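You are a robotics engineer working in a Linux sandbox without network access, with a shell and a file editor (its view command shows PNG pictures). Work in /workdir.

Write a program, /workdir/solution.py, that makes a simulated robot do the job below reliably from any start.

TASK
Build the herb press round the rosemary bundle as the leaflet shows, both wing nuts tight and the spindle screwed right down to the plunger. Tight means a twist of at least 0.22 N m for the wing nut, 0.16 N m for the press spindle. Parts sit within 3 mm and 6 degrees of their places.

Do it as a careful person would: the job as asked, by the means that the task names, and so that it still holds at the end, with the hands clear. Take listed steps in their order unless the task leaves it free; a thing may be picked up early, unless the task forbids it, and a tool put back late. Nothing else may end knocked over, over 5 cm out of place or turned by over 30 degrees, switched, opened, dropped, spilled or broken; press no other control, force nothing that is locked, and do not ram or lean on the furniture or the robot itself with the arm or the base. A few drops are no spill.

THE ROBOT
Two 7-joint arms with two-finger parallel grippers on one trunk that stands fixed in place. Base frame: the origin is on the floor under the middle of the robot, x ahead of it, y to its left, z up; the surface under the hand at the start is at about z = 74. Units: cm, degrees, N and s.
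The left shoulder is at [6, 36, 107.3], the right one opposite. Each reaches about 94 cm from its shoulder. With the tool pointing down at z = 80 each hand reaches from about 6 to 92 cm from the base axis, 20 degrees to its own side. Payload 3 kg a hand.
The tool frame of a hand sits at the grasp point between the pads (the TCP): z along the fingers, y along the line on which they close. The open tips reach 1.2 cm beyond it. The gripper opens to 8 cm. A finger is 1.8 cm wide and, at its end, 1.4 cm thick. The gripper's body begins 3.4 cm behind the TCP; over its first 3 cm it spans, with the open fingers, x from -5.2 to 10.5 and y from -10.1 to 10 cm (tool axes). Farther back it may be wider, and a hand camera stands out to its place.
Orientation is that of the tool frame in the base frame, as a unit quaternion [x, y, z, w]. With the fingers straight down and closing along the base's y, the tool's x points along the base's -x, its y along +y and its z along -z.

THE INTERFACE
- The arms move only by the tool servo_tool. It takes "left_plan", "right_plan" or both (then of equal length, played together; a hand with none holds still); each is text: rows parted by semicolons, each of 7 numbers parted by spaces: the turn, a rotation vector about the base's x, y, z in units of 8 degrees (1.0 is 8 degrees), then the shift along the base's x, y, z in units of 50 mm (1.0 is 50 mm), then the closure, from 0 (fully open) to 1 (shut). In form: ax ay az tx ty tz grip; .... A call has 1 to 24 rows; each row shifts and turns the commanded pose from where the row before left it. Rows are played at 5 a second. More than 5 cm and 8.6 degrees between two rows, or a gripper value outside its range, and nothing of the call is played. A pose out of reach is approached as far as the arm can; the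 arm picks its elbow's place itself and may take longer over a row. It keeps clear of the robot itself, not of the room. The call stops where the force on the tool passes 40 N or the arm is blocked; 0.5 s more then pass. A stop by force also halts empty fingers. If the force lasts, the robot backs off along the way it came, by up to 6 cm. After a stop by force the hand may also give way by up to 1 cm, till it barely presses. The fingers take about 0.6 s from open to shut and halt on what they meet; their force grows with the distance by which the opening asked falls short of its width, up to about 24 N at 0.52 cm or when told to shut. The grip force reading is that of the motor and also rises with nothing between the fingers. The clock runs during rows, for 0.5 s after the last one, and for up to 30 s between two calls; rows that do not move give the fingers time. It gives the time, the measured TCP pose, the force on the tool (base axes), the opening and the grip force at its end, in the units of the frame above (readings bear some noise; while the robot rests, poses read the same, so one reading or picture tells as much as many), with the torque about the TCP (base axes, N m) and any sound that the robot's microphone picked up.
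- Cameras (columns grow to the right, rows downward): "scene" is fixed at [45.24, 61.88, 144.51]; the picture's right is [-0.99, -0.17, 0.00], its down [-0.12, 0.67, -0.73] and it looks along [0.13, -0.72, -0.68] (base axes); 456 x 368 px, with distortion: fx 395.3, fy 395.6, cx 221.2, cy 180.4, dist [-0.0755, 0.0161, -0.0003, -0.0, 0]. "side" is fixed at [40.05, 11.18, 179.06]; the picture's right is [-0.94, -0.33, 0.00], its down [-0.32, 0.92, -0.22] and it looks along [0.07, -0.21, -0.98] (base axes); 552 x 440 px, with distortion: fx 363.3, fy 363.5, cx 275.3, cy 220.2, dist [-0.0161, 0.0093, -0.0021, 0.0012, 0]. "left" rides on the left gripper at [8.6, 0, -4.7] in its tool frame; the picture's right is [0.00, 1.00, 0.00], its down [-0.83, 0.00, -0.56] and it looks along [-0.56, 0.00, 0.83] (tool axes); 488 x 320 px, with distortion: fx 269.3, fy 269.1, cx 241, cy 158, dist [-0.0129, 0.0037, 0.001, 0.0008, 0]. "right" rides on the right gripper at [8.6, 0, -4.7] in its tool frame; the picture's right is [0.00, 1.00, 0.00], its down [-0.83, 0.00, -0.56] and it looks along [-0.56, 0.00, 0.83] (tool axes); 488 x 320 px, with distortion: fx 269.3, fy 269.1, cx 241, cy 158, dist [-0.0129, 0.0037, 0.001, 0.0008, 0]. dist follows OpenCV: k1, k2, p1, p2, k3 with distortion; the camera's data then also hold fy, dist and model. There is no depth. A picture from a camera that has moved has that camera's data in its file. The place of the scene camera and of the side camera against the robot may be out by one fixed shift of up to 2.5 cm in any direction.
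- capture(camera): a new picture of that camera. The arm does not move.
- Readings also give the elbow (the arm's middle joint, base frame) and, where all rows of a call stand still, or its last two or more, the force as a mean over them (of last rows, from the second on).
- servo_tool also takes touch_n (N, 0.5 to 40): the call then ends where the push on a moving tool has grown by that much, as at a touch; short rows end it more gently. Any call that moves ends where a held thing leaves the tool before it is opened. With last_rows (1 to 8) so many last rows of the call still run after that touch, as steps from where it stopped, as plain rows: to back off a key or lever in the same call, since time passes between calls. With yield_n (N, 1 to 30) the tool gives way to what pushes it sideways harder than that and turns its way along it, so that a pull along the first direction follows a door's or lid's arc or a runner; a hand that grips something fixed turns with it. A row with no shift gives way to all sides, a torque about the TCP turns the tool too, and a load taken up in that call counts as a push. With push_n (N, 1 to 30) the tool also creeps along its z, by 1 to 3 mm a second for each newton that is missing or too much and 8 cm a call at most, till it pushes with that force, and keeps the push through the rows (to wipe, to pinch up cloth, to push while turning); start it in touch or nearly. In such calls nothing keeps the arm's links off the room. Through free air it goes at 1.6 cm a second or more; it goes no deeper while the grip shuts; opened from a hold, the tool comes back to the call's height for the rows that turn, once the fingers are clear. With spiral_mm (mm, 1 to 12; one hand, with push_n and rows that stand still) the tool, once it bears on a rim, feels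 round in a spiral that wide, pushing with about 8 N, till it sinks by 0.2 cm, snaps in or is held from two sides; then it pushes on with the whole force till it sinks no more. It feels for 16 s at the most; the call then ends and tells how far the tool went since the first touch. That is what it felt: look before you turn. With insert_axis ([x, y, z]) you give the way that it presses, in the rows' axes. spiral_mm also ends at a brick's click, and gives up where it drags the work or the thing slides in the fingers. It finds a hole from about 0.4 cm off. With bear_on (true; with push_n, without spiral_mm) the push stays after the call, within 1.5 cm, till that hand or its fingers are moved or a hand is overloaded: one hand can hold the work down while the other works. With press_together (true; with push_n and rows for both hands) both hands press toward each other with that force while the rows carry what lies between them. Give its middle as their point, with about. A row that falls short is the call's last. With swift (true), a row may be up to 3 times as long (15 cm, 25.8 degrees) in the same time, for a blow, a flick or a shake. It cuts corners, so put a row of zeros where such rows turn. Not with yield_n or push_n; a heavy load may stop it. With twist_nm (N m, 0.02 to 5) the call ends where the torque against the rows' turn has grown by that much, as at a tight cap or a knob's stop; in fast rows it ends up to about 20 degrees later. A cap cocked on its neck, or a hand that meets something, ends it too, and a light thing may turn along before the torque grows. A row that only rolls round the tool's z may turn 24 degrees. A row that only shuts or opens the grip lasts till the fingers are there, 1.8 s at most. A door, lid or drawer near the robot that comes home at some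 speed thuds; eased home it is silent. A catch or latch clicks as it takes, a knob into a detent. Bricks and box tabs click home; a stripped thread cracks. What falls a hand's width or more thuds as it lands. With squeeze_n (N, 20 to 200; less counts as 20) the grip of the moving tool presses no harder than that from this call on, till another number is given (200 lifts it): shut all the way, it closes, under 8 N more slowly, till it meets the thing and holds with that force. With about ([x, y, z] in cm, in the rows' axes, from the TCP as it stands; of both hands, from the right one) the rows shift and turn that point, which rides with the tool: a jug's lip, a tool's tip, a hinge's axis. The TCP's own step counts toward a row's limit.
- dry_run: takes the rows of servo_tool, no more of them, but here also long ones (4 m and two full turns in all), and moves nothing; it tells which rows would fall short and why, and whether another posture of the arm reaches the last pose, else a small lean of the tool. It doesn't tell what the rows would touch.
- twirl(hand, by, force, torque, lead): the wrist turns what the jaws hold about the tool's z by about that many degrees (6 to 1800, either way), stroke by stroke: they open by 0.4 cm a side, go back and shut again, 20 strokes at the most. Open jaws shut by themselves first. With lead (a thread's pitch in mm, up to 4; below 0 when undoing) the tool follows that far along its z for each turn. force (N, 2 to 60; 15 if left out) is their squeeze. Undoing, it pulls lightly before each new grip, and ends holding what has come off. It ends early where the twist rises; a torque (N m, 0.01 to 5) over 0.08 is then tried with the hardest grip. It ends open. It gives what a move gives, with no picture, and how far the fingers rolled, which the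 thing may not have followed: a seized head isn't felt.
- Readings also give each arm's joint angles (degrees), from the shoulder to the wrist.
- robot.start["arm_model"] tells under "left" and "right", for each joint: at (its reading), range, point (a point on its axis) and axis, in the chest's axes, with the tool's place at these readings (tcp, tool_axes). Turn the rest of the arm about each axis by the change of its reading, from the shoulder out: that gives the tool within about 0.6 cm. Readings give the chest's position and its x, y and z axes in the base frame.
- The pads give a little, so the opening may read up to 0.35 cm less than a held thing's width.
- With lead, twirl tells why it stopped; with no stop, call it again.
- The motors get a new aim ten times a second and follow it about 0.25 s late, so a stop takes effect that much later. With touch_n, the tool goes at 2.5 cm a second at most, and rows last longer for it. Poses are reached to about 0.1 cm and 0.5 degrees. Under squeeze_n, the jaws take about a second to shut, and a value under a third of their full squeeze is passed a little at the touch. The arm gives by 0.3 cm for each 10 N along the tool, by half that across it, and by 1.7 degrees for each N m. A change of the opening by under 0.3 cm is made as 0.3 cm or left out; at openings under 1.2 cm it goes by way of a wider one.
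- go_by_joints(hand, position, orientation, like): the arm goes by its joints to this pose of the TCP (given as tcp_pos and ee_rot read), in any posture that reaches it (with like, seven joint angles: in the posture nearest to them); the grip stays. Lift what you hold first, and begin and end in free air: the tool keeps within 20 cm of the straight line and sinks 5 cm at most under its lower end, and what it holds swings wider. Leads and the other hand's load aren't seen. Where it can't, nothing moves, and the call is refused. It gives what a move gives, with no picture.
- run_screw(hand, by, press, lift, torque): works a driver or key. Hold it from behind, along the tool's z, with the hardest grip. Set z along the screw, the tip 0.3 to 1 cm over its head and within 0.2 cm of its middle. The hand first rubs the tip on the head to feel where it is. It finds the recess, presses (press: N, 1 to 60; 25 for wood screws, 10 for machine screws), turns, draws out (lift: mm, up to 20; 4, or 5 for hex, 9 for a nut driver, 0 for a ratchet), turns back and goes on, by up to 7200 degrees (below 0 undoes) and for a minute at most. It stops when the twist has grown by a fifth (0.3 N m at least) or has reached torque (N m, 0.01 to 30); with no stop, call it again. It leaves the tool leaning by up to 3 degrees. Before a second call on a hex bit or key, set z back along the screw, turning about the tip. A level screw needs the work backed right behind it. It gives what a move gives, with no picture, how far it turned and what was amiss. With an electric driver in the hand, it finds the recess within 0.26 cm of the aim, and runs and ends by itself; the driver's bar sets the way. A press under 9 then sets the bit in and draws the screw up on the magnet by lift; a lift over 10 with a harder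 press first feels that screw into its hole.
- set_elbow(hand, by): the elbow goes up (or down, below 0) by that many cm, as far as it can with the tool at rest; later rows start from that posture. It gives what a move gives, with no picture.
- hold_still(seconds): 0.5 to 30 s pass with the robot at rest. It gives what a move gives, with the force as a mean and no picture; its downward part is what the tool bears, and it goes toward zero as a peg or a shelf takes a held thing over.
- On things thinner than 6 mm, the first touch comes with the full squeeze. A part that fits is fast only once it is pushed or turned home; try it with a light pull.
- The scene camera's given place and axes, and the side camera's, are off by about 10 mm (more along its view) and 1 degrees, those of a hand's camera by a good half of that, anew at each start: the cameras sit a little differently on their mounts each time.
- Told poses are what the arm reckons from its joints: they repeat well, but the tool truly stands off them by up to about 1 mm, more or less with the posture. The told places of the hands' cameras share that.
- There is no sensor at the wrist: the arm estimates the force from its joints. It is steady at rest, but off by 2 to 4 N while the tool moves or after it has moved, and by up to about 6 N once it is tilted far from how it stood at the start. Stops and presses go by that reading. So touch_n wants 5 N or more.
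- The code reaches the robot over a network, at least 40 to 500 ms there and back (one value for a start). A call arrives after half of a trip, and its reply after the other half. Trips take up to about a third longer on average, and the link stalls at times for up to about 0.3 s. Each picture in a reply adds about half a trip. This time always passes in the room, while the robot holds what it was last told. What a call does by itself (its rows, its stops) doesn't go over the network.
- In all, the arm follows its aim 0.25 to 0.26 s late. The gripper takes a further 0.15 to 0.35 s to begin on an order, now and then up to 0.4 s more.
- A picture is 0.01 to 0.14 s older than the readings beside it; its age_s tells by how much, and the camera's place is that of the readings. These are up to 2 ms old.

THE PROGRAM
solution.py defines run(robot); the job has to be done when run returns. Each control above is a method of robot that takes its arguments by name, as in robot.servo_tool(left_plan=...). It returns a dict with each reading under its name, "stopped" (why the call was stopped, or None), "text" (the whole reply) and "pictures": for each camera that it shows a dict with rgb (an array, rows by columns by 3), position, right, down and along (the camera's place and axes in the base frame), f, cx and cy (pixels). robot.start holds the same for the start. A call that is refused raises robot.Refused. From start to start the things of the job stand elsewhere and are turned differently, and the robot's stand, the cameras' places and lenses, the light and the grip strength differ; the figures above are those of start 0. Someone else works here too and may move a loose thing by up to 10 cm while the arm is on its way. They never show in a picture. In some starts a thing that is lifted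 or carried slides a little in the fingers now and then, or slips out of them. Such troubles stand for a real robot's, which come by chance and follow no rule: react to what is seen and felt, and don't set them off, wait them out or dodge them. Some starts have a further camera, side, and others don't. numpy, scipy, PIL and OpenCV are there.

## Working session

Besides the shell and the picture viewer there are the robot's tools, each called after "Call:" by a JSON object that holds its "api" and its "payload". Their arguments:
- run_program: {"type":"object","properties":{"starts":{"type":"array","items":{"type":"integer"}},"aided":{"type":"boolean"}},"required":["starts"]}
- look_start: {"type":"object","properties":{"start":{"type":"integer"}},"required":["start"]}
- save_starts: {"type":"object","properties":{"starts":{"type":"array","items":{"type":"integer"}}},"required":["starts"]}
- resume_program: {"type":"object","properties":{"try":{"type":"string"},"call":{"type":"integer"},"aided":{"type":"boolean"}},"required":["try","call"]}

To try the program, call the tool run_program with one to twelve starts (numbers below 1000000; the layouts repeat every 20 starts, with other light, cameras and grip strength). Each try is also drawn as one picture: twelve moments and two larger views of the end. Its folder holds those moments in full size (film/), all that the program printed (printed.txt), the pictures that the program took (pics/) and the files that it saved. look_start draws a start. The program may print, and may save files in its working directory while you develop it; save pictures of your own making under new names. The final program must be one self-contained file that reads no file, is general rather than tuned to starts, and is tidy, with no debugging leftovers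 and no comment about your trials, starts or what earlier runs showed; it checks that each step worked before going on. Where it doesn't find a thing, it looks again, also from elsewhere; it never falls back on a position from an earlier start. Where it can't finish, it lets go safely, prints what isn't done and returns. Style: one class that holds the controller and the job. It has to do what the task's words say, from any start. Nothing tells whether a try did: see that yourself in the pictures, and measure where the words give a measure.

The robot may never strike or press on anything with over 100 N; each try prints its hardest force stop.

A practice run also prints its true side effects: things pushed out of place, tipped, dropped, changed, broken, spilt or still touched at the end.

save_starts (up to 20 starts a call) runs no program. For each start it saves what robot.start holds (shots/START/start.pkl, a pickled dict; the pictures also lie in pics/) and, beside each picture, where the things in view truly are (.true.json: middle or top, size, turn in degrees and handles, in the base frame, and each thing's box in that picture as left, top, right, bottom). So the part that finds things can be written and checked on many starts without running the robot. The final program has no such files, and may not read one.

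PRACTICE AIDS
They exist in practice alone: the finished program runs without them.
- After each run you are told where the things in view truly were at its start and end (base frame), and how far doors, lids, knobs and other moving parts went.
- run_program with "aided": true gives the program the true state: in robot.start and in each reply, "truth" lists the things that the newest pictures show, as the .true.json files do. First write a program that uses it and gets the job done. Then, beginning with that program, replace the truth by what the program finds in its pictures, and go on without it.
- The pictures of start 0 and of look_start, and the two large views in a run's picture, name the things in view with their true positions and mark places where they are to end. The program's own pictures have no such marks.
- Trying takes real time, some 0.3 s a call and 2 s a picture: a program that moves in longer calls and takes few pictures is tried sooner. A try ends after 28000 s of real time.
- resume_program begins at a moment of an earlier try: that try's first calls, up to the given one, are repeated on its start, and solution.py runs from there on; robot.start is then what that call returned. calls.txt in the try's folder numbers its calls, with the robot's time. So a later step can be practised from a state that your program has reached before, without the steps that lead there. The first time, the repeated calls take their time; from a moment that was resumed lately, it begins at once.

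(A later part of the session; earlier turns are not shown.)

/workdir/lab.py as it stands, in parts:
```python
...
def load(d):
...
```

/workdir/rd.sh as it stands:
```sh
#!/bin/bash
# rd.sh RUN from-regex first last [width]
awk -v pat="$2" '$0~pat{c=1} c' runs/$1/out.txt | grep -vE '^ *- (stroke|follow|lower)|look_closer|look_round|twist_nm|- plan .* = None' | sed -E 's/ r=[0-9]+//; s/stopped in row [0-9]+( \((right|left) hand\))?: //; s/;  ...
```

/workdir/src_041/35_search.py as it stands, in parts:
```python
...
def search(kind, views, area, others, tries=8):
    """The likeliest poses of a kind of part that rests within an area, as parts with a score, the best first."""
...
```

```bash
cd /workdir && cat > t87.py <<'EOF'
import pickle,sys,glob,numpy as np
names=['drip pan','drain disc','sieve tube','rosemary bundle','red plunger']
for run in sorted(sum([glob.glob(f'runs/{p}') for p in sys.argv[1:]],[])):
    try: L=pickle.load(open(f'{run}/log.pkl','rb'))
    except Exception as e: continue
    seq=[]
    for v in L['views']:
        T={t['name']:t for t in (v['truth'] or [])}
        if all(n in T for n in names+['press base']) and np.linalg.norm(np.subtract(T['red plunger']['centre'],T['press base']['centre'])[:2])<1 and T['red plunger']['centre'][2]<84.2:
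            seq.append([np.subtract(T[n]['centre'],T['press base']['centre'])[:2] for n in names])
    if seq:
        a,b=np.array(seq[0]),np.array(seq[-1])
        f=lambda m:' '.join(f'{x:.2f}' for x in np.linalg.norm(m,axis=1))
        print(run[5:],'first',f(a),'| last',f(b),'| b-tube %.2f'%np.linalg.norm(b[3]-b[2]),'| moved',f(b-a))
EOF
python t87.py '036_*' '037_*' '041_*' '042_*'
```

```text
036_start381 first 0.10 0.10 0.10 0.20 0.14 | last 0.10 0.14 0.14 0.20 0.14 | b-tube 0.14 | moved 0.00 0.10 0.10 0.00 0.00
036_start383 first 0.10 0.10 0.10 0.00 0.14 | last 0.00 0.10 0.00 0.00 0.10 | b-tube 0.00 | moved 0.10 0.00 0.10 0.00 0.10
036_start385 first 0.10 0.10 0.10 0.20 0.10 | last 0.14 0.14 0.14 0.14 0.14 | b-tube 0.00 | moved 0.10 0.10 0.10 0.14 0.10
036_start386 first 0.00 0.10 0.10 0.00 0.10 | last 0.00 0.10 0.10 0.00 0.00 | b-tube 0.10 | moved 0.00 0.00 0.00 0.00 0.10
036_start387 first 0.10 0.10 0.14 0.22 0.14 | last 0.10 0.10 0.14 0.22 0.10 | b-tube 0.10 | moved 0.00 0.00 0.00 0.00 0.10
036_start388 first 0.14 0.10 0.10 0.14 0.10 | last 0.14 0.10 0.14 0.14 0.14 | b-tube 0.00 | moved 0.00 0.00 0.10 0.00 0.10
036_start390 first 0.10 0.10 0.10 0.10 0.14 | last 0.00 0.00 0.10 0.00 0.22 | b-tube 0.10 | moved 0.10 0.10 0.14 0.10 0.10
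036_start391 first 0.00 0.14 0.14 0.10 0.14 | last 0.00 0.14 0.14 0.10 0.14 | b-tube 0.10 | moved 0.00 0.00 0.00 0.00 0.00
036_start392 first 0.00 0.00 0.14 0.10 0.14 | last 0.10 0.10 0.10 0.00 0.14 | b-tube 0.10 | moved 0.10 0.10 0.10 0.10 0.00
036_start395 first 0.10 0.10 0.10 0.20 0.10 | last 0.10 0.10 0.00 0.10 0.10 | b-tube 0.10 | moved 0.00 0.00 0.10 0.10 0.00
036_start396 first 0.14 0.14 0.22 0.10 0.22 | last 0.10 0.14 0.14 0.10 0.22 | b-tube 0.10 | moved 0.10 0.00 0.10 0.00 0.00
036_start398 first 0.10 0.10 0.14 0.10 0.20 | last 0.10 0.10 0.20 0.10 0.22 | b-tube 0.10 | moved 0.14 0.00 0.14 0.00 0.10
037_start400 first 0.10 0.14 0.14 0.10 0.22 | last 0.00 0.10 0.10 0.10 0.20 | b-tube 0.00 | moved 0.10 0.10 0.10 0.00 0.10
037_start401 first 0.14 0.22 0.20 0.10 0.10 | last 0.14 0.14 0.10 0.14 0.10 | b-tube 0.10 | moved 0.00 0.10 0.10 0.10 0.00
037_start403 first 0.00 0.00 0.10 0.14 0.10 | last 0.00 0.00 0.10 0.14 0.10 | b-tube 0.10 | moved 0.00 0.00 0.00 0.00 0.00
037_start404 first 0.10 0.00 0.10 0.10 0.20 | last 0.10 0.10 0.20 0.10 0.20 | b-tube 0.10 | moved 0.00 0.10 0.10 0.00 0.00
037_start405 first 0.14 0.14 0.22 0.10 0.22 | last 0.10 0.10 0.10 0.10 0.20 | b-tube 0.20 | moved 0.10 0.10 0.14 0.14 0.10
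037_start406 first 0.00 0.00 0.00 0.10 0.00 | last 0.00 0.00 0.10 0.10 0.00 | b-tube 0.00 | moved 0.00 0.00 0.10 0.00 0.00
037_start407 first 0.00 0.00 0.10 0.14 0.14 | last 0.00 0.10 0.10 0.14 0.22 | b-tube 0.10 | moved 0.00 0.10 0.00 0.00 0.10
037_start408 first 0.10 0.14 0.14 0.14 0.14 | last 0.00 0.10 0.14 0.10 0.14 | b-tube 0.10 | moved 0.10 0.10 0.00 0.10 0.00
037_start409 first 0.10 0.10 0.00 0.14 0.10 | last 0.00 0.10 0.14 0.22 0.10 | b-tube 0.10 | moved 0.10 0.20 0.14 0.36 0.20
037_start413 first 0.00 0.00 0.00 0.22 0.00 | last 0.00 0.00 0.10 0.22 0.10 | b-tube 0.14 | moved 0.00 0.00 0.10 0.00 0.10
037_start415 first 0.14 0.14 0.14 0.10 0.14 | last 0.10 0.10 0.14 0.00 0.14 | b-tube 0.14 | moved 0.10 0.10 0.00 0.10 0.00
041_start420 first 0.14 0.10 0.00 0.22 0.10 | last 0.10 0.00 0.10 0.14 0.14 | b-tube 0.22 | moved 0.10 0.10 0.10 0.10 0.10
041_start421 first 0.00 0.00 0.00 0.14 0.14 | last 0.00 0.00 0.10 0.20 0.14 | b-tube 0.10 | moved 0.00 0.00 0.10 0.14 0.00
041_start422 first 0.00 0.10 0.14 0.00 0.14 | last 0.10 0.10 0.10 0.00 0.14 | b-tube 0.10 | moved 0.10 0.00 0.10 0.00 0.00
041_start423 first 0.00 0.10 0.10 0.00 0.20 | last 0.00 0.00 0.10 0.10 0.20 | b-tube 0.20 | moved 0.00 0.10 0.00 0.10 0.00
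041_start424 first 0.14 0.14 0.10 0.14 0.14 | last 0.14 0.14 0.10 0.10 0.14 | b-tube 0.00 | moved 0.00 0.00 0.00 0.10 0.00
041_start425 first 0.10 0.00 0.00 0.10 0.10 | last 0.00 0.00 0.14 0.10 0.10 | b-tube 0.22 | moved 0.10 0.00 0.14 0.14 0.14
041_start426 first 0.10 0.10 0.10 0.10 0.14 | last 0.10 0.10 0.20 0.32 0.20 | b-tube 0.14 | moved 0.00 0.00 0.10 0.22 0.14
041_start427 first 0.10 0.14 0.10 0.00 0.14 | last 0.10 0.10 0.10 0.00 0.14 | b-tube 0.10 | moved 0.00 0.10 0.00 0.00 0.00
041_start428 first 0.00 0.00 0.14 0.14 0.00 | last 0.00 0.10 0.00 0.00 0.10 | b-tube 0.00 | moved 0.00 0.10 0.14 0.14 0.10
041_start429 first 0.10 0.20 0.14 0.00 0.14 | last 0.14 0.14 0.14 0.00 0.22 | b-tube 0.14 | moved 0.10 0.14 0.00 0.00 0.10
041_start430 first 0.10 0.10 0.00 0.00 0.10 | last 0.10 0.10 0.00 0.10 0.00 | b-tube 0.10 | moved 0.14 0.14 0.00 0.10 0.10
041_start431 first 0.00 0.00 0.10 0.22 0.10 | last 0.10 0.10 0.22 0.22 0.10 | b-tube 0.00 | moved 0.10 0.10 0.14 0.00 0.00
042_start432 first 0.10 0.10 0.10 0.10 0.10 | last 0.00 0.10 0.00 0.00 0.00 | b-tube 0.00 | moved 0.10 0.00 0.10 0.10 0.10
042_start433 first 0.10 0.10 0.10 0.10 0.14 | last 0.10 0.10 0.14 0.10 0.14 | b-tube 0.10 | moved 0.00 0.00 0.10 0.00 0.00
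042_start434 first 0.14 0.14 0.14 0.00 0.14 | last 0.10 0.10 0.10 0.10 0.10 | b-tube 0.14 | moved 0.10 0.10 0.10 0.10 0.10
042_start435 first 0.14 0.10 0.00 0.10 0.14 | last 0.10 0.00 0.00 0.14 0.10 | b-tube 0.14 | moved 0.10 0.10 0.00 0.10 0.10
042_start436 first 0.00 0.00 0.10 0.22 0.10 | last 0.10 0.10 0.14 0.14 0.14 | b-tube 0.20 | moved 0.10 0.10 0.22 0.10 0.10
042_start437 first 0.14 0.10 0.10 0.10 0.14 | last 0.10 0.14 0.00 0.10 0.10 | b-tube 0.10 | moved 0.10 0.10 0.10 0.14 0.10
042_start438 first 0.00 0.00 0.10 0.00 0.10 | last 0.10 0.00 0.00 0.14 0.10 | b-tube 0.14 | moved 0.10 0.00 0.10 0.14 0.14
042_start439 first 0.00 0.14 0.10 0.10 0.20 | last 0.10 0.10 0.10 0.32 0.10 | b-tube 0.22 | moved 0.10 0.10 0.00 0.22 0.10
042_start440 first 0.00 0.10 0.14 0.00 0.22 | last 0.10 0.14 0.22 0.20 0.14 | b-tube 0.10 | moved 0.10 0.10 0.10 0.20 0.10
042_start442 first 0.00 0.00 0.14 0.10 0.22 | last 0.00 0.00 0.14 0.10 0.22 | b-tube 0.10 | moved 0.00 0.00 0.00 0.00 0.00
042_start446 first 0.00 0.00 0.10 0.14 0.00 | last 0.10 0.00 0.10 0.14 0.00 | b-tube 0.10 | moved 0.10 0.00 0.00 0.00 0.00
042_start447 first 0.00 0.00 0.14 0.10 0.14 | last 0.10 0.10 0.14 0.22 0.28 | b-tube 0.10 | moved 0.10 0.10 0.00 0.14 0.14
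```

```bash
cd /workdir && cat > t88.py <<'EOF'
import re,sys,glob,numpy as np
def vec(s): return np.array([float(x) for x in re.findall(r'-?\d+\.?\d*',s)])
rows=[]
for run in sorted(sum([glob.glob(f'runs/{p}') for p in sys.argv[1:]],[])):
    L=open(run+'/out.txt').read().split('\n')
    for i,l in enumerate(L):
        if re.search(r'> insert right .* on base \[-?7.8 0.0 14.8\]',l):
            j=i+1; ps=[]
            while '< insert' not in L[j]:
                m=re.search(r'p=(\[[^]]*\]) F=(\[[^]]*\])',L[j])
                if m: ps.append((vec(m[1]),vec(m[2]),'passed its limit' in L[j]))
                j+=1
            back='\n'.join(L[i-6:i])
            ne=re.findall(r'measure_load.*ERR (\[[^]]*\]).*held (\[[^]]*\]) ax (\[[^]]*\])',back); be=re.findall(r'follow_press.*ERR (\[[^]]*\])',back)
            sd=re.search(r'screw_down nut.*?ERR (\[[^]]*\])','\n'.join(L[j:j+4]))
            if len(ps)>1 and ne:
                jump=ps[1][0]-ps[0][0]; dF=ps[1][1]-ps[0][1]
                print(run[5:],'jump',np.round(jump[:2],2),'dF',np.round(dF[:2],1),'nutERR',ne[-1][0],'held',ne[-1][1],'baseERR',be[-1] if be else '', 'goalERR',sd and sd[1],'FORCE' if any(p[2] for p in ps) else '',L[j].strip()[-5:])
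EOF
python t88.py '041_*' '042_*' | cut -c1-200
```

```text
041_start420 jump [-0.08  0.  ] dF [ 0.2 -0.1] nutERR [0.01 0.00 -0.05] held [0.00 0.00 1.55] baseERR [0.05 0.02 -0.05] goalERR [0.08 0.03 -0.02]   True
041_start420 jump [ 0.02 -0.06] dF [-0.3  1.4] nutERR [0.02 0.02 -0.05] held [0.00 -0.00 1.55] baseERR [0.03 0.02 -0.05] goalERR [0.08 0.02 -0.02]   True
041_start421 jump [ 0.01 -0.01] dF [-0.4 -0.6] nutERR [-0.04 -0.06 -0.01] held [-0.00 -0.00 1.55] baseERR [0.01 -0.01 -0.05] goalERR [0.00 0.06 -0.02]   True
041_start421 jump [ 0.   -0.02] dF [0.2 0.3] nutERR [-0.08 0.07 -0.01] held [0.00 0.00 1.55] baseERR [0.01 -0.03 -0.05] goalERR [-0.01 0.03 -0.02]   True
041_start422 jump [-0.02  0.03] dF [-0.1  0.2] nutERR [-0.04 -0.00 0.03] held [0.00 0.00 1.55] baseERR [-0.04 -0.01 -0.05] goalERR [-0.06 -0.02 -0.02]   True
041_start422 jump [ 0.   -0.03] dF [0.3 0.7] nutERR [-0.01 -0.04 0.05] held [-0.00 0.00 1.55] baseERR [-0.10 0.01 -0.05] goalERR [-0.10 -0.03 -0.02]   True
041_start423 jump [-0.03  0.  ] dF [0.4 1.1] nutERR [-0.01 0.01 -0.08] held [0.00 0.00 1.55] baseERR [-0.03 0.03 -0.05] goalERR [-0.07 -0.01 -0.02]   True
041_start423 jump [ 0.   -0.01] dF [-0.2 -1.3] nutERR [-0.01 -0.01 0.03] held [0.00 0.00 1.55] baseERR [-0.03 0.04 -0.06] goalERR [0.00 0.08 -0.02]   True
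041_start424 jump [-0.06 -0.06] dF [-0.4  0.9] nutERR [-0.02 0.07 -0.12] held [0.00 -0.00 1.55] baseERR [0.07 0.04 -0.06] goalERR [0.04 0.05 -0.02]   True
041_start424 jump [0.03 0.01] dF [ 0.2 -0.1] nutERR [0.01 0.03 0.05] held [0.00 0.00 1.55] baseERR [0.09 0.05 -0.06] goalERR [0.02 0.03 -0.02]   True
041_start425 jump [ 0.   -0.05] dF [-1.   1.3] nutERR [-0.02 0.03 -0.06] held [0.00 0.00 1.55] baseERR [-0.04 0.08 -0.05] goalERR [-0.06 0.07 -0.02]   True
041_start425 jump [-0.02 -0.04] dF [-3.7 -1.2] nutERR [-0.01 -0.00 -0.05] held [0.00 0.00 1.55] baseERR [-0.09 0.03 -0.05] goalERR [-0.04 0.08 -0.02]   True
041_start426 jump [-0.09 -0.05] dF [-1.2 -2.2] nutERR [0.12 -0.10 0.05] held [-0.00 0.00 1.55] baseERR [0.19 -0.04 -0.05] goalERR [0.22 -0.05 -0.02]   True
041_start426 jump [-0.22 -0.02] dF [-7.  -2.1] nutERR [0.10 -0.04 0.04] held [0.00 0.00 1.55] baseERR [0.19 -0.02 -0.05] goalERR [0.26 0.02 -0.01] FORCE  True
041_start427 jump [-0.04  0.  ] dF [-1.3  0.4] nutERR [0.06 -0.00 -0.11] held [-0.00 0.00 1.55] baseERR [0.08 -0.08 -0.05] goalERR [0.16 -0.14 -0.02]   True
041_start427 jump [-0.02 -0.03] dF [-0.4  0.4] nutERR [0.05 -0.09 -0.10] held [0.00 0.00 1.55] baseERR [0.10 -0.04 -0.05] goalERR [0.07 -0.05 -0.02]   True
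041_start428 jump [ 0.   -0.02] dF [1.9 0.6] nutERR [-0.01 -0.04 -0.02] held [0.00 0.00 1.55] baseERR [0.03 0.01 -0.05] goalERR [0.03 -0.02 -0.02]   True
041_start428 jump [ 0.   -0.04] dF [-2.  -0.8] nutERR [0.04 -0.03 -0.18] held [0.00 0.00 1.55] baseERR [0.06 0.03 -0.05] goalERR [0.08 0.10 -0.02]   True
041_start429 jump [0. 0.] dF [0.4 0.1] nutERR [-0.09 0.09 -0.05] held [-0.09 -0.01 1.68] baseERR [-0.15 -0.00 -0.05] goalERR [-0.07 0.01 -0.02]   True
041_start429 jump [-0.06 -0.03] dF [-0.4  0.5] nutERR [-0.06 0.05 -0.13] held [-0.00 0.00 1.55] baseERR [-0.03 0.05 -0.05] goalERR [-0.00 0.01 -0.02]   True
041_start430 jump [0.   0.01] dF [-0.1 -1.2] nutERR [-0.13 0.09 -0.12] held [-0.00 0.00 1.55] baseERR [-0.11 -0.08 -0.06] goalERR [-0.10 -0.06 -0.03]   True
041_start430 jump [ 0.02 -0.1 ] dF [-0.6 -0.5] nutERR [-0.09 -0.08 -0.06] held [0.00 0.00 1.55] baseERR [-0.16 -0.02 -0.06] goalERR [-0.00 -0.03 -0.03]   True
041_start431 jump [-0.04 -0.03] dF [-2.1 -2.4] nutERR [-0.03 0.06 -0.05] held [0.00 0.00 1.55] baseERR [0.04 0.08 -0.05] goalERR [-0.02 0.08 -0.01]   True
041_start431 jump [-0.06 -0.06] dF [ 1.5 -0.3] nutERR [-0.02 0.09 -0.05] held [0.00 -0.00 1.55] baseERR [0.07 0.06 -0.05] goalERR [0.04 0.06 -0.01]   True
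042_start432 jump [0.01 0.  ] dF [-0.3 -0.5] nutERR [-0.09 -0.04 0.03] held [0.00 0.00 1.55] baseERR [-0.01 0.03 -0.05] goalERR [-0.01 0.03 -0.02]   True
042_start432 jump [-0.05 -0.05] dF [0.1 0. ] nutERR [-0.04 -0.02 -0.06] held [0.00 0.00 1.55] baseERR [-0.01 0.01 -0.05] goalERR [-0.00 -0.07 -0.02]   True
042_start433 jump [0.03 0.08] dF [0.3 0.9] nutERR [0.05 -0.07 -0.12] held [-0.00 0.00 1.55] baseERR [-0.01 -0.12 -0.05] goalERR [0.05 -0.13 -0.02]   True
042_start433 jump [-0.02  0.04] dF [0.1 0. ] nutERR [0.08 -0.07 -0.09] held [-0.00 0.00 1.55] baseERR [-0.00 -0.01 -0.06] goalERR [0.04 -0.08 -0.03]   True
042_start434 jump [-0.03  0.07] dF [ 2.5 -0.3] nutERR [0.03 0.04 -0.14] held [0.00 0.00 1.55] baseERR [0.07 0.01 -0.05] goalERR [0.01 -0.05 -0.02]   True
042_start434 jump [-0.06  0.02] dF [-0.8  0.5] nutERR [0.11 -0.09 -0.08] held [0.00 0.00 1.55] baseERR [0.10 -0.03 -0.06] goalERR [0.13 -0.07 -0.02]   True
042_start435 jump [-0.04 -0.04] dF [-1.2  0.2] nutERR [-0.05 0.07 -0.09] held [-0.00 0.00 1.55] baseERR [-0.03 -0.00 -0.05] goalERR [0.02 -0.09 -0.02]   True
042_start436 jump [-0.04 -0.06] dF [-1.  1.] nutERR [0.06 0.00 -0.01] held [0.00 -0.00 1.55] baseERR [0.01 0.07 -0.05] goalERR [0.06 0.02 -0.02]   True
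042_start436 jump [-0.06 -0.09] dF [0.9 1.5] nutERR [0.05 -0.04 -0.08] held [0.00 -0.00 1.55] baseERR [-0.01 -0.02 -0.06] goalERR [-0.01 0.01 -0.03]   True
042_start437 jump [-0.06  0.03] dF [1.1 2.3] nutERR [-0.01 0.03 -0.08] held [0.00 0.00 1.55] baseERR [-0.06 -0.03 -0.06] goalERR [0.00 -0.01 -0.02]   True
042_start437 jump [ 0.   -0.04] dF [-0.8 -0.5] nutERR [-0.01 -0.04 -0.02] held [0.00 0.00 1.55] baseERR [-0.06 -0.03 -0.06] goalERR [-0.02 0.05 -0.02]   True
042_start438 jump [0.03 0.09] dF [ 3.  -1.6] nutERR [-0.02 0.04 -0.10] held [0.00 -0.00 1.55] baseERR [-0.07 0.08 -0.06] goalERR [-0.03 0.09 -0.02]   True
042_start438 jump [-0.05  0.04] dF [-0.7  2.6] nutERR [-0.09 0.11 -0.01] held [0.00 0.00 1.55] baseERR [0.02 0.10 -0.06] goalERR [0.02 0.04 -0.03]   True
042_start439 jump [-0.06 -0.11] dF [ 0.1 -1.4] nutERR [-0.03 0.10 0.05] held [-0.00 0.00 1.55] baseERR [0.06 0.28 -0.04] goalERR [0.08 0.13 -0.11] FORCE  True
042_start439 jump [-0.11 -0.06] dF [-1.4  1.9] nutERR [0.03 0.11 0.03] held [0.00 0.00 1.55] baseERR [0.04 0.13 -0.04] goalERR [0.04 0.19 -0.01]   True
042_start440 jump [-0.01 -0.05] dF [ 0.4 -0.4] nutERR [0.04 0.05 -0.07] held [-0.00 0.00 1.55] baseERR [0.11 0.02 -0.05] goalERR [0.02 0.10 -0.02]   True
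042_start440 jump [-0.02 -0.02] dF [-1.4  2.7] nutERR [0.02 0.07 -0.01] held [-0.00 0.00 1.55] baseERR [0.05 0.07 -0.04] goalERR [0.03 0.09 -0.01]   True
042_start442 jump [-0.01 -0.01] dF [ 0.5 -0.2] nutERR [0.03 -0.07 -0.02] held [-0.00 0.00 1.55] baseERR [-0.06 -0.10 -0.05] goalERR [-0.08 -0.01 -0.01]   True
042_start442 jump [ 0.08 -0.05] dF [2.1 0.4] nutERR [-0.06 -0.07 -0.11] held [0.00 0.00 1.55] baseERR [-0.11 -0.03 -0.05] goalERR [-0.11 -0.08 -0.02]   True
042_start446 jump [-0.03 -0.03] dF [-0.1 -0.9] nutERR [0.05 0.02 -0.05] held [-0.00 0.00 1.55] baseERR [0.07 -0.01 -0.04] goalERR [0.08 -0.03 -0.01]   True
042_start446 jump [-0.05 -0.09] dF [-0.4  0.4] nutERR [-0.02 -0.04 -0.11] held [0.00 0.00 1.55] baseERR [0.02 -0.01 -0.04] goalERR [0.01 0.01 -0.01]   True
042_start447 jump [ 0.03 -0.04] dF [0. 0.] nutERR [-0.45 0.60 -0.64] held [-0.78 0.04 2.09] baseERR [0.06 -0.10 -0.06] goalERR [-0.39 0.60 -0.23]   True
042_start447 jump [0.02 0.04] dF [1.9 1.1] nutERR [0.01 -0.10 -0.15] held [0.00 -0.00 1.55] baseERR [0.07 -0.15 -0.06] goalERR [0.14 -0.18 -0.03]   True
```

```bash
cd /workdir && cat lab2.py | head -70; grep -n "follow_press" runs/042_start439/out.txt | sed -E 's/ tilt 0.0//; s/list[0-9] = None //' | cut -c1-150 | head -40; grep -n "follow_press" runs/041_start426/out.txt | sed -E 's/ tilt 0.0//; s/list[0-9] = None //' | cut -c1-150 | head -50
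```

```text
import pickle,glob,sys,os,time
for f in sorted(glob.glob('/workdir/src/*.py')): exec(compile(open(f).read(),f,'exec'))
TRUE = {'base':'press base','pan':'drip pan','disc':'drain disc','tube':'sieve tube','bundle':'rosemary bundle','plunger':'red plunger','crossbar':'wooden crossbar','sleeve':'black sleeve','nut':'wing nut','spindle':'press spindle'}
np.set_printoptions(precision=2,suppress=True,linewidth=200)
def r2(v,n=2): return '['+' '.join(f'{x:.{n}f}' for x in np.ravel(v))+']'
class Log:
    def __init__(s,run):
        s.dir=sorted(glob.glob(f'/workdir/runs/{run}'))[-1]
        s.d=pickle.load(open(s.dir+'/log.pkl','rb')); s.raw=s.d['views']; s.cache={}
    def view(s,k):
        if k not in s.cache:
            l=s.raw[k]; pic=dict(l['pic']); pic['rgb']=cv2.imdecode(pic['rgb'],1)
            v=make_view(pic,l['hand'],l['width']); v.rgb=pic['rgb']
            v.tool=shifted(v.tool,-s.d['bias'][v.hand]); v.eye=v.tool@s.d['mounts'][v.hand]; describe(v,s.d['white'][v.hand]); v.no=k
            s.cache[k]=v
        return s.cache[k]
    def parts(s,k):
        out=[make_part(kind,p.copy()) if kind!='leaflet' else s.leaflet() for kind,p,m in s.raw[k]['parts']]
        for p,(_,_,m) in zip(out,s.raw[k]['parts']): p.score=1.0; p.mate=out[0] if m else None
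        if out and all(p.kind!='leaflet' for p in out): out.append(s.leaflet())
        return out
    def leaflet(s):
        c=s.d['leaflet']
        if isinstance(c,dict): return Record(**{**c,'solids':[Record(**x) for x in c['solids']]})
        f=c[c[:,2]<74.1]; a=unit(f[-1]-f[0]); yaw=bearing(a)-90; h=LEAFLET.height
        card=solid("white",h*np.array([(0,0),(2*LEAFLET.slope,0),(LEAFLET.slope,1)]),-np.linalg.norm(f[-1]-f[0]),0,place=pose(turn=X*90),gap=1.0)
        return changed(make_part("leaflet",pose(f[0],Z*yaw),[card]),score=1.0)
    def truth(s,k,kind,near):
        l=[t for t in s.raw[k]['truth'] or [] if t['name']==TRUE[kind]]
        return min(l,key=lambda t:np.linalg.norm(np.subtract(t['centre'],near))) if l else None
    def press(s,k):
        class R: start={'left_tcp_pos':[45,48,104],'right_tcp_pos':[45,-48,104],'left_ee_rot':[0,1,0,0],'right_ee_rot':[0,1,0,0],'text':''}
        p=HerbPress(R()); p.parts=s.parts(k); p.mounts=s.d['mounts']; p.in_reach=lambda *a:True; p.working=s.raw[k]['hand']
        return p
def draw(v,parts,sc=2,crop=None,pad=10,size=None,others=None):
    im=cv2.resize((255*(v.rgb[:,:,::-1]/255.)**0.75).astype(np.uint8),None,fx=sc,fy=sc,interpolation=cv2.INTER_CUBIC); U=[]
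    for p in parts:
        e=visible_edges(v,p,parts if others is None else others)
        if not len(e[0]): continue
        m=match_edges(v,p.pose,*e,1)
        if crop is None or p is crop: U.append(m.pixels)
        for u,o,w in zip(m.pixels,m.offset,m.met):
            cv2.circle(im,tuple(np.round(((u+.5)*sc-.5)*4).astype(int)),4,(0,255,0) if w>0.3 else (0,0,255),-1,cv2.LINE_AA,2)
    if crop is not None and U:
        U=np.vstack(U); c=(U.min(0)+U.max(0))/2; r=(U.max(0)-U.min(0)).max()/2+pad
        im=cv2.getRectSubPix(im,(int(2*r*sc),)*2,tuple(c*sc))
    if size: im=cv2.resize(im,(size,size),interpolation=cv2.INTER_AREA)
    return im[::-1,::-1].copy()
def tile(ims,cols,name):
    h,w=max(i.shape[0] for i in ims),max(i.shape[1] for i in ims)
    ims=[np.pad(i,((0,h-i.shape[0]),(0,w-i.shape[1]),(0,0))) for i in ims]
    while len(ims)%cols: ims.append(np.zeros_like(ims[0]))
    cv2.imwrite(f'/workdir/v/{name}.png',np.vstack([np.hstack(ims[i:i+cols]) for i in range(0,len(ims),cols)]))
def label(im,t): return cv2.putText(im,str(t),(4,16),0,0.55,(0,255,255),1,cv2.LINE_AA)
import re
def closer_calls(L,kind):
    """(start n, guess centre, view numbers, result line) of each look_closer."""
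    lines=open(L.dir+'/out.txt').read().split('\n'); out=[]
    for i,l in enumerate(lines):
        m=re.search(r'> look_closer '+kind+r' \[(\S+) (\S+) (\S+)\].* n=(\d+)',l)
        if not m: continue
        res=next((x for x in lines[i:] if '< look_closer' in x),'')
        cnt=next((int(re.search(r'list(\d+)',x).group(1)) for x in lines[i:] if '< look_round' in x),0)
        n=int(m.group(4)); ks=[k for k,r in enumerate(L.raw) if r['n']>n][:cnt]
        if ks: out.append((n,np.array([float(m.group(j)) for j in (1,2,3)]),ks,res.strip()))
    return out
36:  - follow_press base [63.92 8.13 81.45] sc 1.00 ERR [0.12 -0.07 -0.05] ttilt 0 yaw -11/-11 fit 0.75 basescore 1.00
49:  - follow_press base [62.51 8.14 81.45] sc 1.00 ERR [0.11 -0.06 -0.05] ttilt 0 yaw -14/-14 fit 0.75 basescore 1.00
64:    - follow_press base [62.49 8.18 81.45] sc 1.00 ERR [0.09 -0.02 -0.05] ttilt 0 yaw -14/-14 fit 0.75 basescore 1.00
75:    - follow_press base [62.47 8.16 81.45] sc 1.00 ERR [0.07 -0.04 -0.05] ttilt 0 yaw -14/-14 fit 0.80 basescore 1.00
91:    - follow_press base [62.49 8.18 81.45] sc 1.00 ERR [0.09 -0.02 -0.05] ttilt 0 yaw -14/-14 fit 0.81 basescore 1.00
102:    - follow_press base [62.45 8.16 81.45] sc 1.00 ERR [0.05 -0.04 -0.05] ttilt 0 yaw -14/-14 fit 0.82 basescore 1.00
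118:    - follow_press base [62.46 8.14 81.45] sc 1.00 ERR [0.06 -0.06 -0.05] ttilt 0 yaw -14/-14 fit 0.79 basescore 1.00
129:    - follow_press base [62.46 8.15 81.45] sc 1.00 ERR [0.06 -0.05 -0.05] ttilt 0 yaw -14/-14 fit 0.77 basescore 1.00
146:    - follow_press base [62.44 8.16 81.45] sc 1.00 ERR [0.04 -0.04 -0.05] ttilt 0 yaw -14/-14 fit 0.75 basescore 1.00
157:    - follow_press base [62.44 8.16 81.45] sc 1.00 ERR [0.04 -0.04 -0.05] ttilt 0 yaw -14/-14 fit 0.76 basescore 1.00
164:      - follow_press base [62.44 8.16 81.45] sc 1.00 ERR [0.04 -0.04 -0.05] ttilt 0 yaw -14/-14 fit 0.44 basescore 1.00
185:    - follow_press base [62.48 8.13 81.45] sc 1.00 ERR [0.08 -0.07 -0.05] ttilt 0 yaw -14/-14 fit 0.78 basescore 1.00
196:    - follow_press base [62.48 8.15 81.45] sc 1.00 ERR [0.08 -0.05 -0.05] ttilt 0 yaw -14/-14 fit 0.77 basescore 1.00
212:    - follow_press base [62.49 8.39 81.45] sc 1.00 ERR [0.09 0.19 -0.05] ttilt 0 yaw -14/-14 fit 0.67 basescore 1.00
224:    - follow_press base [62.49 8.40 81.45] sc 1.00 ERR [0.09 0.20 -0.05] ttilt 0 yaw -14/-14 fit 0.69 basescore 1.00
239:    - follow_press base [62.49 8.44 81.46] sc 1.00 ERR [0.09 0.24 -0.04] ttilt 0 yaw -14/-14 fit 0.62 basescore 1.00
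251:    - follow_press base [62.48 8.43 81.46] sc 1.00 ERR [0.08 0.23 -0.04] ttilt 0 yaw -14/-14 fit 0.64 basescore 1.00
267:    - follow_press base [62.48 8.43 81.46] sc 1.00 ERR [0.08 0.23 -0.04] ttilt 0 yaw -14/-14 fit 0.84 basescore 1.00
278:    - follow_press base [62.43 8.37 81.46] sc 1.00 ERR [0.03 0.17 -0.04] ttilt 0 yaw -14/-14 fit 0.66 basescore 1.00
308:    - follow_press base [62.43 8.37 81.46] sc 1.00 ERR [0.03 0.17 -0.04] ttilt 0 yaw -14/-14 fit 0.81 basescore 1.00
319:    - follow_press base [62.43 8.37 81.46] sc 1.00 ERR [0.03 0.17 -0.04] ttilt 0 yaw -14/-14 fit 0.69 basescore 1.00
335:    - follow_press base [62.43 8.37 81.46] sc 1.00 ERR [0.03 0.17 -0.04] ttilt 0 yaw -14/-14 fit 0.71 basescore 1.00
346:    - follow_press base [62.43 8.37 81.46] sc 1.00 ERR [0.03 0.17 -0.04] ttilt 0 yaw -14/-14 fit 0.61 basescore 1.00
360:    - follow_press base [62.46 8.48 81.46] sc 1.00 ERR [0.06 0.28 -0.04] ttilt 0 yaw -14/-14 fit 0.70 basescore 1.00
430:        - follow_press base [62.44 8.56 81.46] sc 1.00 ERR [0.14 0.16 -0.04] ttilt 0 yaw -13/-13 fit 0.64 basescore 1.00
440:      - follow_press base [62.48 8.68 81.46] sc 1.00 ERR [0.18 0.28 -0.04] ttilt 0 yaw -13/-13 fit 0.58 basescore 1.00
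473:      - follow_press base [62.48 8.68 81.46] sc 1.00 ERR [0.18 0.28 -0.04] ttilt 0 yaw -13/-13 fit 0.30 basescore 1.00
485:      - follow_press base [62.48 8.68 81.46] sc 1.00 ERR [0.18 0.28 -0.04] ttilt 0 yaw -13/-13 fit 0.04 basescore 1.00
494:      - follow_press base [62.45 8.81 81.46] sc 1.00 ERR [0.15 0.41 -0.04] ttilt 0 yaw -13/-13 fit 0.60 basescore 1.00
501:      - follow_press base [62.44 8.76 81.46] sc 1.00 ERR [0.14 0.36 -0.04] ttilt 0 yaw -13/-13 fit 0.58 basescore 1.00
518:    - follow_press base [62.44 8.76 81.46] sc 1.00 ERR [0.14 0.36 -0.04] ttilt 0 yaw -13/-13 fit 0.63 basescore 1.00
529:    - follow_press base [62.44 8.76 81.46] sc 1.00 ERR [0.14 0.36 -0.04] ttilt 0 yaw -13/-13 fit 0.24 basescore 1.00
536:      - follow_press base [62.44 8.76 81.46] sc 1.00 ERR [0.14 0.36 -0.04] ttilt 0 yaw -13/-13 fit 0.34 basescore 1.00
543:      - follow_press base [62.44 8.76 81.46] sc 1.00 ERR [0.14 0.36 -0.04] ttilt 0 yaw -13/-13 fit 0.21 basescore 1.00
557:    - follow_press base [62.34 8.53 81.46] sc 1.00 ERR [0.04 0.13 -0.04] ttilt 0 yaw -13/-13 fit 0.60 basescore 1.00
629:        - follow_press base [62.45 8.47 81.46] sc 1.00 ERR [0.05 0.17 -0.04] ttilt 0 yaw -13/-13 fit 0.65 basescore 1.00
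647:    - follow_press base [62.39 8.37 81.46] sc 1.00 ERR [-0.01 0.07 -0.04] ttilt 0 yaw -13/-13 fit 0.68 basescore 1.00
661:    - follow_press base [62.46 8.41 81.46] sc 1.00 ERR [0.06 0.11 -0.04] ttilt 0 yaw -13/-13 fit 0.63 basescore 1.00
718:        - follow_press base [62.44 8.50 81.46] sc 1.00 ERR [0.04 0.20 -0.04] ttilt 0 yaw -13/-13 fit 0.60 basescore 1.00
37:    - follow_press base [71.84 -2.18 81.45] sc 0.91 ERR [0.04 0.02 -0.05] ttilt 0 yaw 108/108 fit 0.66 basescore 0.91
48:    - follow_press base [71.82 -2.22 81.45] sc 0.91 ERR [0.02 -0.02 -0.05] ttilt 0 yaw 108/108 fit 0.80 basescore 0.91
64:    - follow_press base [71.82 -2.24 81.45] sc 0.91 ERR [0.02 -0.04 -0.05] ttilt 0 yaw 108/108 fit 0.83 basescore 0.91
75:    - follow_press base [71.83 -2.22 81.45] sc 0.91 ERR [0.03 -0.02 -0.05] ttilt 0 yaw 108/108 fit 0.81 basescore 0.91
84:      - follow_press base [71.83 -2.22 81.45] sc 0.91 ERR [0.03 -0.02 -0.05] ttilt 0 yaw 108/108 fit 0.76 basescore 0.91
98:    - follow_press base [71.90 -2.23 81.45] sc 0.91 ERR [0.10 -0.03 -0.05] ttilt 0 yaw 108/108 fit 0.78 basescore 0.91
109:    - follow_press base [71.87 -2.21 81.45] sc 0.91 ERR [0.07 -0.01 -0.05] ttilt 0 yaw 108/108 fit 0.80 basescore 0.91
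125:    - follow_press base [71.83 -2.21 81.45] sc 0.91 ERR [0.03 -0.01 -0.05] ttilt 0 yaw 108/108 fit 0.75 basescore 0.91
136:    - follow_press base [71.85 -2.23 81.45] sc 0.91 ERR [0.05 -0.03 -0.05] ttilt 0 yaw 108/108 fit 0.74 basescore 0.91
156:    - follow_press base [71.80 -2.21 81.45] sc 0.91 ERR [-0.00 -0.01 -0.05] ttilt 0 yaw 108/108 fit 0.79 basescore 0.91
167:    - follow_press base [71.82 -2.23 81.45] sc 0.91 ERR [0.02 -0.03 -0.05] ttilt 0 yaw 108/108 fit 0.79 basescore 0.91
183:    - follow_press base [71.91 -2.35 81.45] sc 0.91 ERR [0.11 -0.15 -0.05] ttilt 0 yaw 108/108 fit 0.78 basescore 0.91
195:    - follow_press base [71.93 -2.25 81.45] sc 0.91 ERR [0.13 -0.05 -0.05] ttilt 0 yaw 108/108 fit 0.77 basescore 0.91
211:    - follow_press base [71.98 -2.28 81.45] sc 0.91 ERR [0.18 -0.08 -0.05] ttilt 0 yaw 108/108 fit 0.77 basescore 0.91
223:    - follow_press base [71.99 -2.22 81.45] sc 0.91 ERR [0.19 -0.02 -0.05] ttilt 0 yaw 108/108 fit 0.79 basescore 0.91
239:    - follow_press base [71.99 -2.22 81.45] sc 0.91 ERR [0.19 -0.02 -0.05] ttilt 0 yaw 108/108 fit 0.82 basescore 0.91
251:    - follow_press base [71.99 -2.22 81.45] sc 0.91 ERR [0.19 -0.02 -0.05] ttilt 0 yaw 108/108 fit 0.83 basescore 0.91
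262:    - follow_press base [71.95 -2.24 81.45] sc 0.91 ERR [0.15 -0.04 -0.05] ttilt 0 yaw 108/108 fit 0.70 basescore 0.91
271:      - follow_press base [71.95 -2.24 81.45] sc 0.91 ERR [0.15 -0.04 -0.05] ttilt 0 yaw 108/108 fit 0.74 basescore 0.91
285:    - follow_press base [71.99 -2.24 81.45] sc 0.91 ERR [0.19 -0.04 -0.05] ttilt 0 yaw 108/108 fit 0.74 basescore 0.91
355:        - follow_press base [72.01 -2.26 81.45] sc 0.91 ERR [0.21 -0.06 -0.05] ttilt 0 yaw 107/107 fit 0.74 basescore 0.91
365:      - follow_press base [72.06 -2.20 81.45] sc 0.91 ERR [0.26 0.00 -0.05] ttilt 0 yaw 108/107 fit 0.65 basescore 0.91
385:      - follow_press base [72.06 -2.20 81.45] sc 0.91 ERR [0.26 0.00 -0.05] ttilt 0 yaw 108/107 fit 0.77 basescore 0.91
398:      - follow_press base [72.06 -2.20 81.45] sc 0.91 ERR [0.26 0.00 -0.05] ttilt 0 yaw 108/107 fit 0.24 basescore 0.91
408:      - follow_press base [72.06 -2.20 81.45] sc 0.91 ERR [0.26 0.00 -0.05] ttilt 0 yaw 108/107 fit 0.23 basescore 0.91
437:      - follow_press base [72.06 -2.20 81.45] sc 0.91 ERR [0.26 0.00 -0.05] ttilt 0 yaw 108/107 fit 0.29 basescore 0.91
449:      - follow_press base [72.06 -2.20 81.45] sc 0.91 ERR [0.26 0.00 -0.05] ttilt 0 yaw 108/107 fit 0.09 basescore 0.91
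457:      - follow_press base [72.06 -2.20 81.45] sc 0.91 ERR [0.26 0.00 -0.05] ttilt 0 yaw 108/107 fit 0.72 basescore 0.91
464:      - follow_press base [72.06 -2.20 81.45] sc 0.91 ERR [0.26 0.00 -0.05] ttilt 0 yaw 108/107 fit 0.69 basescore 0.91
471:      - follow_press base [72.06 -2.20 81.45] sc 0.91 ERR [0.26 0.00 -0.05] ttilt 0 yaw 108/107 fit 0.66 basescore 0.91
485:    - follow_press base [71.99 -2.22 81.45] sc 0.91 ERR [0.19 -0.02 -0.05] ttilt 0 yaw 107/107 fit 0.78 basescore 0.91
557:        - follow_press base [72.01 -2.26 81.46] sc 1.00 ERR [0.21 -0.06 -0.04] ttilt 0 yaw 108/108 fit 0.74 basescore 1.00
576:    - follow_press base [72.01 -2.26 81.46] sc 1.00 ERR [0.21 -0.06 -0.04] ttilt 0 yaw 108/108 fit 0.65 basescore 1.00
587:    - follow_press base [72.01 -2.26 81.46] sc 1.00 ERR [0.21 -0.06 -0.04] ttilt 0 yaw 108/108 fit 0.25 basescore 1.00
594:      - follow_press base [72.01 -2.26 81.46] sc 1.00 ERR [0.21 -0.06 -0.04] ttilt 0 yaw 108/108 fit 0.68 basescore 1.00
610:    - follow_press base [72.01 -2.26 81.46] sc 1.00 ERR [0.21 -0.06 -0.04] ttilt 0 yaw 108/108 fit 0.83 basescore 1.00
624:    - follow_press base [71.90 -2.21 81.46] sc 1.00 ERR [0.10 -0.01 -0.04] ttilt 0 yaw 108/108 fit 0.70 basescore 1.00
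697:        - follow_press base [72.00 -2.24 81.46] sc 1.00 ERR [0.20 -0.04 -0.04] ttilt 0 yaw 108/108 fit 0.70 basescore 1.00
```

```bash
cd /workdir && ./rd.sh 042_start447 'install nut' 1 75 230
```

```text
> install nut [65.49 -12.79 75.43] tilt 82.6 sc 0.78 ERR [-0.01 -0.09 -0.17] ttilt 83 on base [-7.8 0.0 14.8] t=391.1 n=221
  > find nut [65.49 -12.79 75.43] tilt 82.6 sc 0.78 ERR [-0.01 -0.09 -0.17] ttilt 83 t=391.1 n=221
  < find = True nut [65.52 -12.82 75.52] tilt 83.9 ERR [0.02 -0.12 -0.08] ttilt 83
  - plan nut list201 = way(r [65.4 -12.9 76.2] lean 14 roll -45 str 52 glean 70 at [0.0 0.0 1.2] cost 2.9) 
  > grasp nut way(r [65.4 -12.9 76.2] lean 14 roll -45 str 52 glean 70 at [0.0 0.0 1.2] cost 2.9) t=401.3 n=229
    - confirm nut view64 = True nut [65.52 -12.82 75.52] tilt 83.7 ERR [0.02 -0.12 -0.08] ttilt 83 rate 0.88
    . 232 r1  p=[65.42, -12.82, 80.63] F=[-0.4, 1.3, 0.1] M=-0.28 w=5.57 g=0.0  
    . 233 r11 {'touch_n': 9} p=[65.44, -12.85, 76.24] F=[-0.8, 0.1, 2.6] M=-0.02 w=5.57 g=0.1  
    . 235 r1 {'squeeze_n': 200} p=[65.44, -12.85, 76.24] F=[-0.3, -0.3, 3.4] M=-0.06 w=1.48 g=41.4  
  < grasp = True 
  . 236 r5 {'touch_n': 15} p=[65.41, -12.83, 82.03] F=[-0.1, 1.9, -0.8] M=-0.18 w=1.48 g=41.0  
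  - measure_load view65 = True nut [65.49 -12.84 81.68] tilt 74.4 ERR [-0.11 -0.14 0.08] ttilt 75 held [-0.95 -0.00 0.93] ax [0.87 -0.01 -0.49] 1.04 [1.07]
  > put on right board [8.7 2.3 4.3] t=423.3 n=237
    - measure_load view66 = True nut [74.08 -34.34 82.17] tilt 0.1 ERR [-0.02 -0.04 0.17] ttilt 1 held [-0.95 -0.00 0.93] ax [0.87 -0.01 -0.49] 1.04 [0.64]
    . 242 r1  p=[73.93, -34.08, 82.41] F=[-0.6, 0.2, 0.2] M=0.21 w=1.48 g=41.3  
    > insert right [73.99 -34.01 79.88] on right board [8.7 2.3 4.3] [0.00 0.00 0.00] t=431.2 n=242
      . 243 r5 {'touch_n': 8} p=[73.9, -34.06, 80.52] F=[-0.1, 1.5, 0.6] M=0.04 w=1.48 g=41.2  
        . 244 r5 {'touch_n': 6} p=[73.96, -34.06, 79.82] F=[0.2, 0.6, 3.9] M=0.22 w=1.48 g=40.6  
    < insert = True 
  < put = True 
  > let_go on right board [8.7 2.3 4.3] t=434.4 n=244
    . 245 r1  p=[73.96, -34.03, 79.73] F=[0.4, 0.9, 1.9] M=0.14 w=4.98 g=0.0  
    . 247 r1  p=[73.51, -28.27, 83.7] F=[0.9, 1.2, -1.5] M=0.07 w=7.98 g=0.1  
    - confirm nut view67 = True nut [74.01 -34.39 79.38] tilt 0.0 ERR [0.01 -0.09 -0.02] ttilt 0 rate 0.97
  < let_go = None 
  - plan nut list224 = way(r [74.0 -34.4 79.8] lean 0 roll 10 str 60 glean 0 at [0.0 0.0 1.6] cost 0.3) 
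  > grasp nut way(r [74.0 -34.4 79.8] lean 0 roll 10 str 60 glean 0 at [0.0 0.0 1.6] cost 0.3) t=438.5 n=250
    - confirm nut view68 = True nut [73.97 -34.42 79.38] tilt 0.0 ERR [-0.03 -0.12 -0.02] ttilt 0 rate 0.79
    . 253 r1  p=[73.94, -34.41, 84.3] F=[1.3, 0.4, -0.3] M=-0.02 w=3.98 g=0.1  
    . 254 r10 {'touch_n': 9} p=[73.95, -34.44, 79.78] F=[-0.5, 0.4, 0.1] M=0.05 w=3.98 g=0.1  
    . 255 r1 {'squeeze_n': 200} p=[73.94, -34.44, 79.78] F=[-0.4, 0.4, 0.1] M=0.05 w=1.57 g=42.0  
  < grasp = True 
  . 256 r6 {'touch_n': 15} p=[73.92, -34.43, 85.73] F=[0.8, 1.0, -0.2] M=0.05 w=1.57 g=42.3  
  - measure_load view69 = True nut [74.28 -33.65 84.73] tilt 4.5 ERR [0.38 0.65 -0.67] ttilt 0 held [-0.78 0.04 2.09] ax [-0.07 0.03 -1.00] 0.71 [0.71]
  > put on base [-7.8 0.0 14.8] t=454.1 n=257
    - measure_load view70 = True nut [57.85 -1.30 92.56] tilt 0.1 ERR [-0.45 0.60 -0.64] ttilt 5 held [-0.78 0.04 2.09] ax [-0.07 0.03 -1.00] 0.82 []
    . 261 r1  p=[58.4, -2.2, 93.59] F=[0.6, 0.7, -0.5] M=0.11 w=1.57 g=41.9  
    > insert right [58.40 -2.19 90.81] on base [-7.8 0.0 14.8] [0.00 0.00 0.00] t=459.0 n=261
      . 262 r5 {'touch_n': 8} p=[58.38, -2.14, 91.69] F=[0.1, 0.5, 0.6] M=-0.03 w=1.57 g=42.5  
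        . 263 r9 {'touch_n': 6} p=[58.41, -2.18, 90.41] F=[0.1, 0.5, 2.6] M=0.07 w=1.57 g=42.3  
    < insert = True 
  < put = True 
  > screw_down nut [57.91 -1.40 89.87] tilt 0.0 ERR [-0.39 0.60 -0.23] ttilt 5 on base [-7.8 0.0 14.8] t=463.0 n=263
    . 266 r1  p=[57.94, -1.35, 90.15] F=[0.2, 0.0, 0.0] M=0.05 w=5.21 g=0.1  
    . 268 r1  p=[57.88, -1.39, 90.27] F=[-2.0, -0.1, 0.1] M=0.13 w=1.51 g=42.0  
    . 270 r1  p=[57.82, -1.27, 90.22] F=[0.3, 1.3, -0.2] M=0.07 w=5.21 g=0.0  
    . 272 r1  p=[57.87, -1.34, 90.12] F=[-0.9, 2.2, 0.3] M=0.09 w=1.51 g=42.2  
    . 274 r1  p=[57.88, -1.38, 90.09] F=[2.2, 1.1, -0.3] M=0.07 w=5.21 g=0.2  
    . 276 r1  p=[57.87, -1.33, 90.1] F=[0.4, 0.9, 0.2] M=0.1 w=1.51 g=41.4  
    . 278 r1  p=[57.86, -1.32, 90.05] F=[-0.4, 1.4, 0.9] M=-0.02 w=5.21 g=0.1  
    . 280 r1  p=[57.88, -1.36, 90.07] F=[-0.1, 0.1, 0.5] M=0.15 w=1.51 g=41.3  
    . 282 r1  p=[57.83, -1.3, 90.01] F=[0.9, 2.9, 1.8] M=-0.1 w=5.21 g=0.0  
    . 284 r1  p=[57.84, -1.31, 89.97] F=[0.9, 0.7, -1.0] M=0.02 w=1.51 g=42.0  
    . 286 r1  p=[57.85, -1.27, 89.91] F=[0.6, 1.1, 0.4] M=-0.01 w=5.21 g=0.0  
    . 288 r1  p=[57.84, -1.31, 89.88] F=[1.2, 0.4, 0.2] M=0.09 w=1.51 g=42.1  
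    . 290 r1  p=[57.86, -1.35, 89.82] F=[-0.9, 0.4, -0.5] M=0.08 w=5.21 g=0.2  
    . 292 r1  p=[57.85, -1.33, 89.76] F=[-0.5, 1.5, -0.2] M=-0.08 w=1.51 g=41.8  
    . 294 r1  p=[57.85, -1.33, 89.72] F=[1.0, 0.8, 0.4] M=0.08 w=5.21 g=0.0  
    . 296 r1  p=[57.85, -1.33, 89.76] F=[1.7, 2.5, 0.5] M=0.05 w=1.51 g=42.2  
    . 298 r1  p=[57.84, -1.32, 89.71] F=[-0.1, 0.7, 0.7] M=-0.2 w=5.21 g=0.1  
    . 300 r1  p=[57.87, -1.35, 89.79] F=[-1.1, 0.0, -0.1] M=0.05 w=1.51 g=41.9  
    . 302 r1  p=[57.83, -1.3, 89.74] F=[0.7, 0.6, 0.6] M=0.1 w=5.21 g=0.0  
    . 304 r1  p=[57.84, -1.33, 89.76] F=[0.8, 1.8, -1.1] M=0.07 w=1.51 g=42.6  
    . 306 r1  p=[57.84, -1.32, 89.77] F=[0.1, 1.7, 1.0] M=0.17 w=5.21 g=0.1  
    . 308 r1  p=[57.87, -1.38, 89.84] F=[-1.1, -1.3, -0.4] M=0.11 w=1.51 g=42.2  
    . 310 r1  p=[57.83, -1.35, 89.77] F=[-0.3, 1.7, 0.5] M=-0.03 w=5.21 g=0.1  
    . 312 r1  p=[57.83, -1.31, 89.89] F=[0.5, -0.1, -0.3] M=0.01 w=1.46 g=41.9  
      . 314 r1  p=[57.84, -1.3, 89.89] F=[0.2, -1.2, -0.3] M=0.2 w=1.48 g=42.0  
      . 315 r1  p=[57.85, -1.3, 89.89] F=[0.3, -0.6, -0.2] M=0.28 w=1.51 g=41.9  
      . 316 r1  p=[57.85, -1.32, 89.89] F=[-0.2, -0.8, -0.5] M=0.41 w=1.51 g=42.2  
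      . 317 r1  p=[57.85, -1.33, 89.89] F=[0.7, -0.6, -0.6] M=0.45 w=1.54 g=42.1  
      . 318 r1  p=[57.85, -1.33, 89.89] F=[1.3, -0.3, -0.6] M=0.32 w=1.54 g=41.9  
      . 319 r1  p=[57.85, -1.33, 89.89] F=[-0.8, -0.1, -0.4] M=0.68 w=1.54 g=42.4  
    . 320 r1  p=[57.85, -1.33, 89.89] F=[0.2, 0.6, -0.8] M=0.02 w=5.24 g=0.0  
    . 321 r1  p=[57.85, -1.33, 89.89] F=[0.1, 0.6, -0.9] M=0.02 w=5.24 g=0.1  
```

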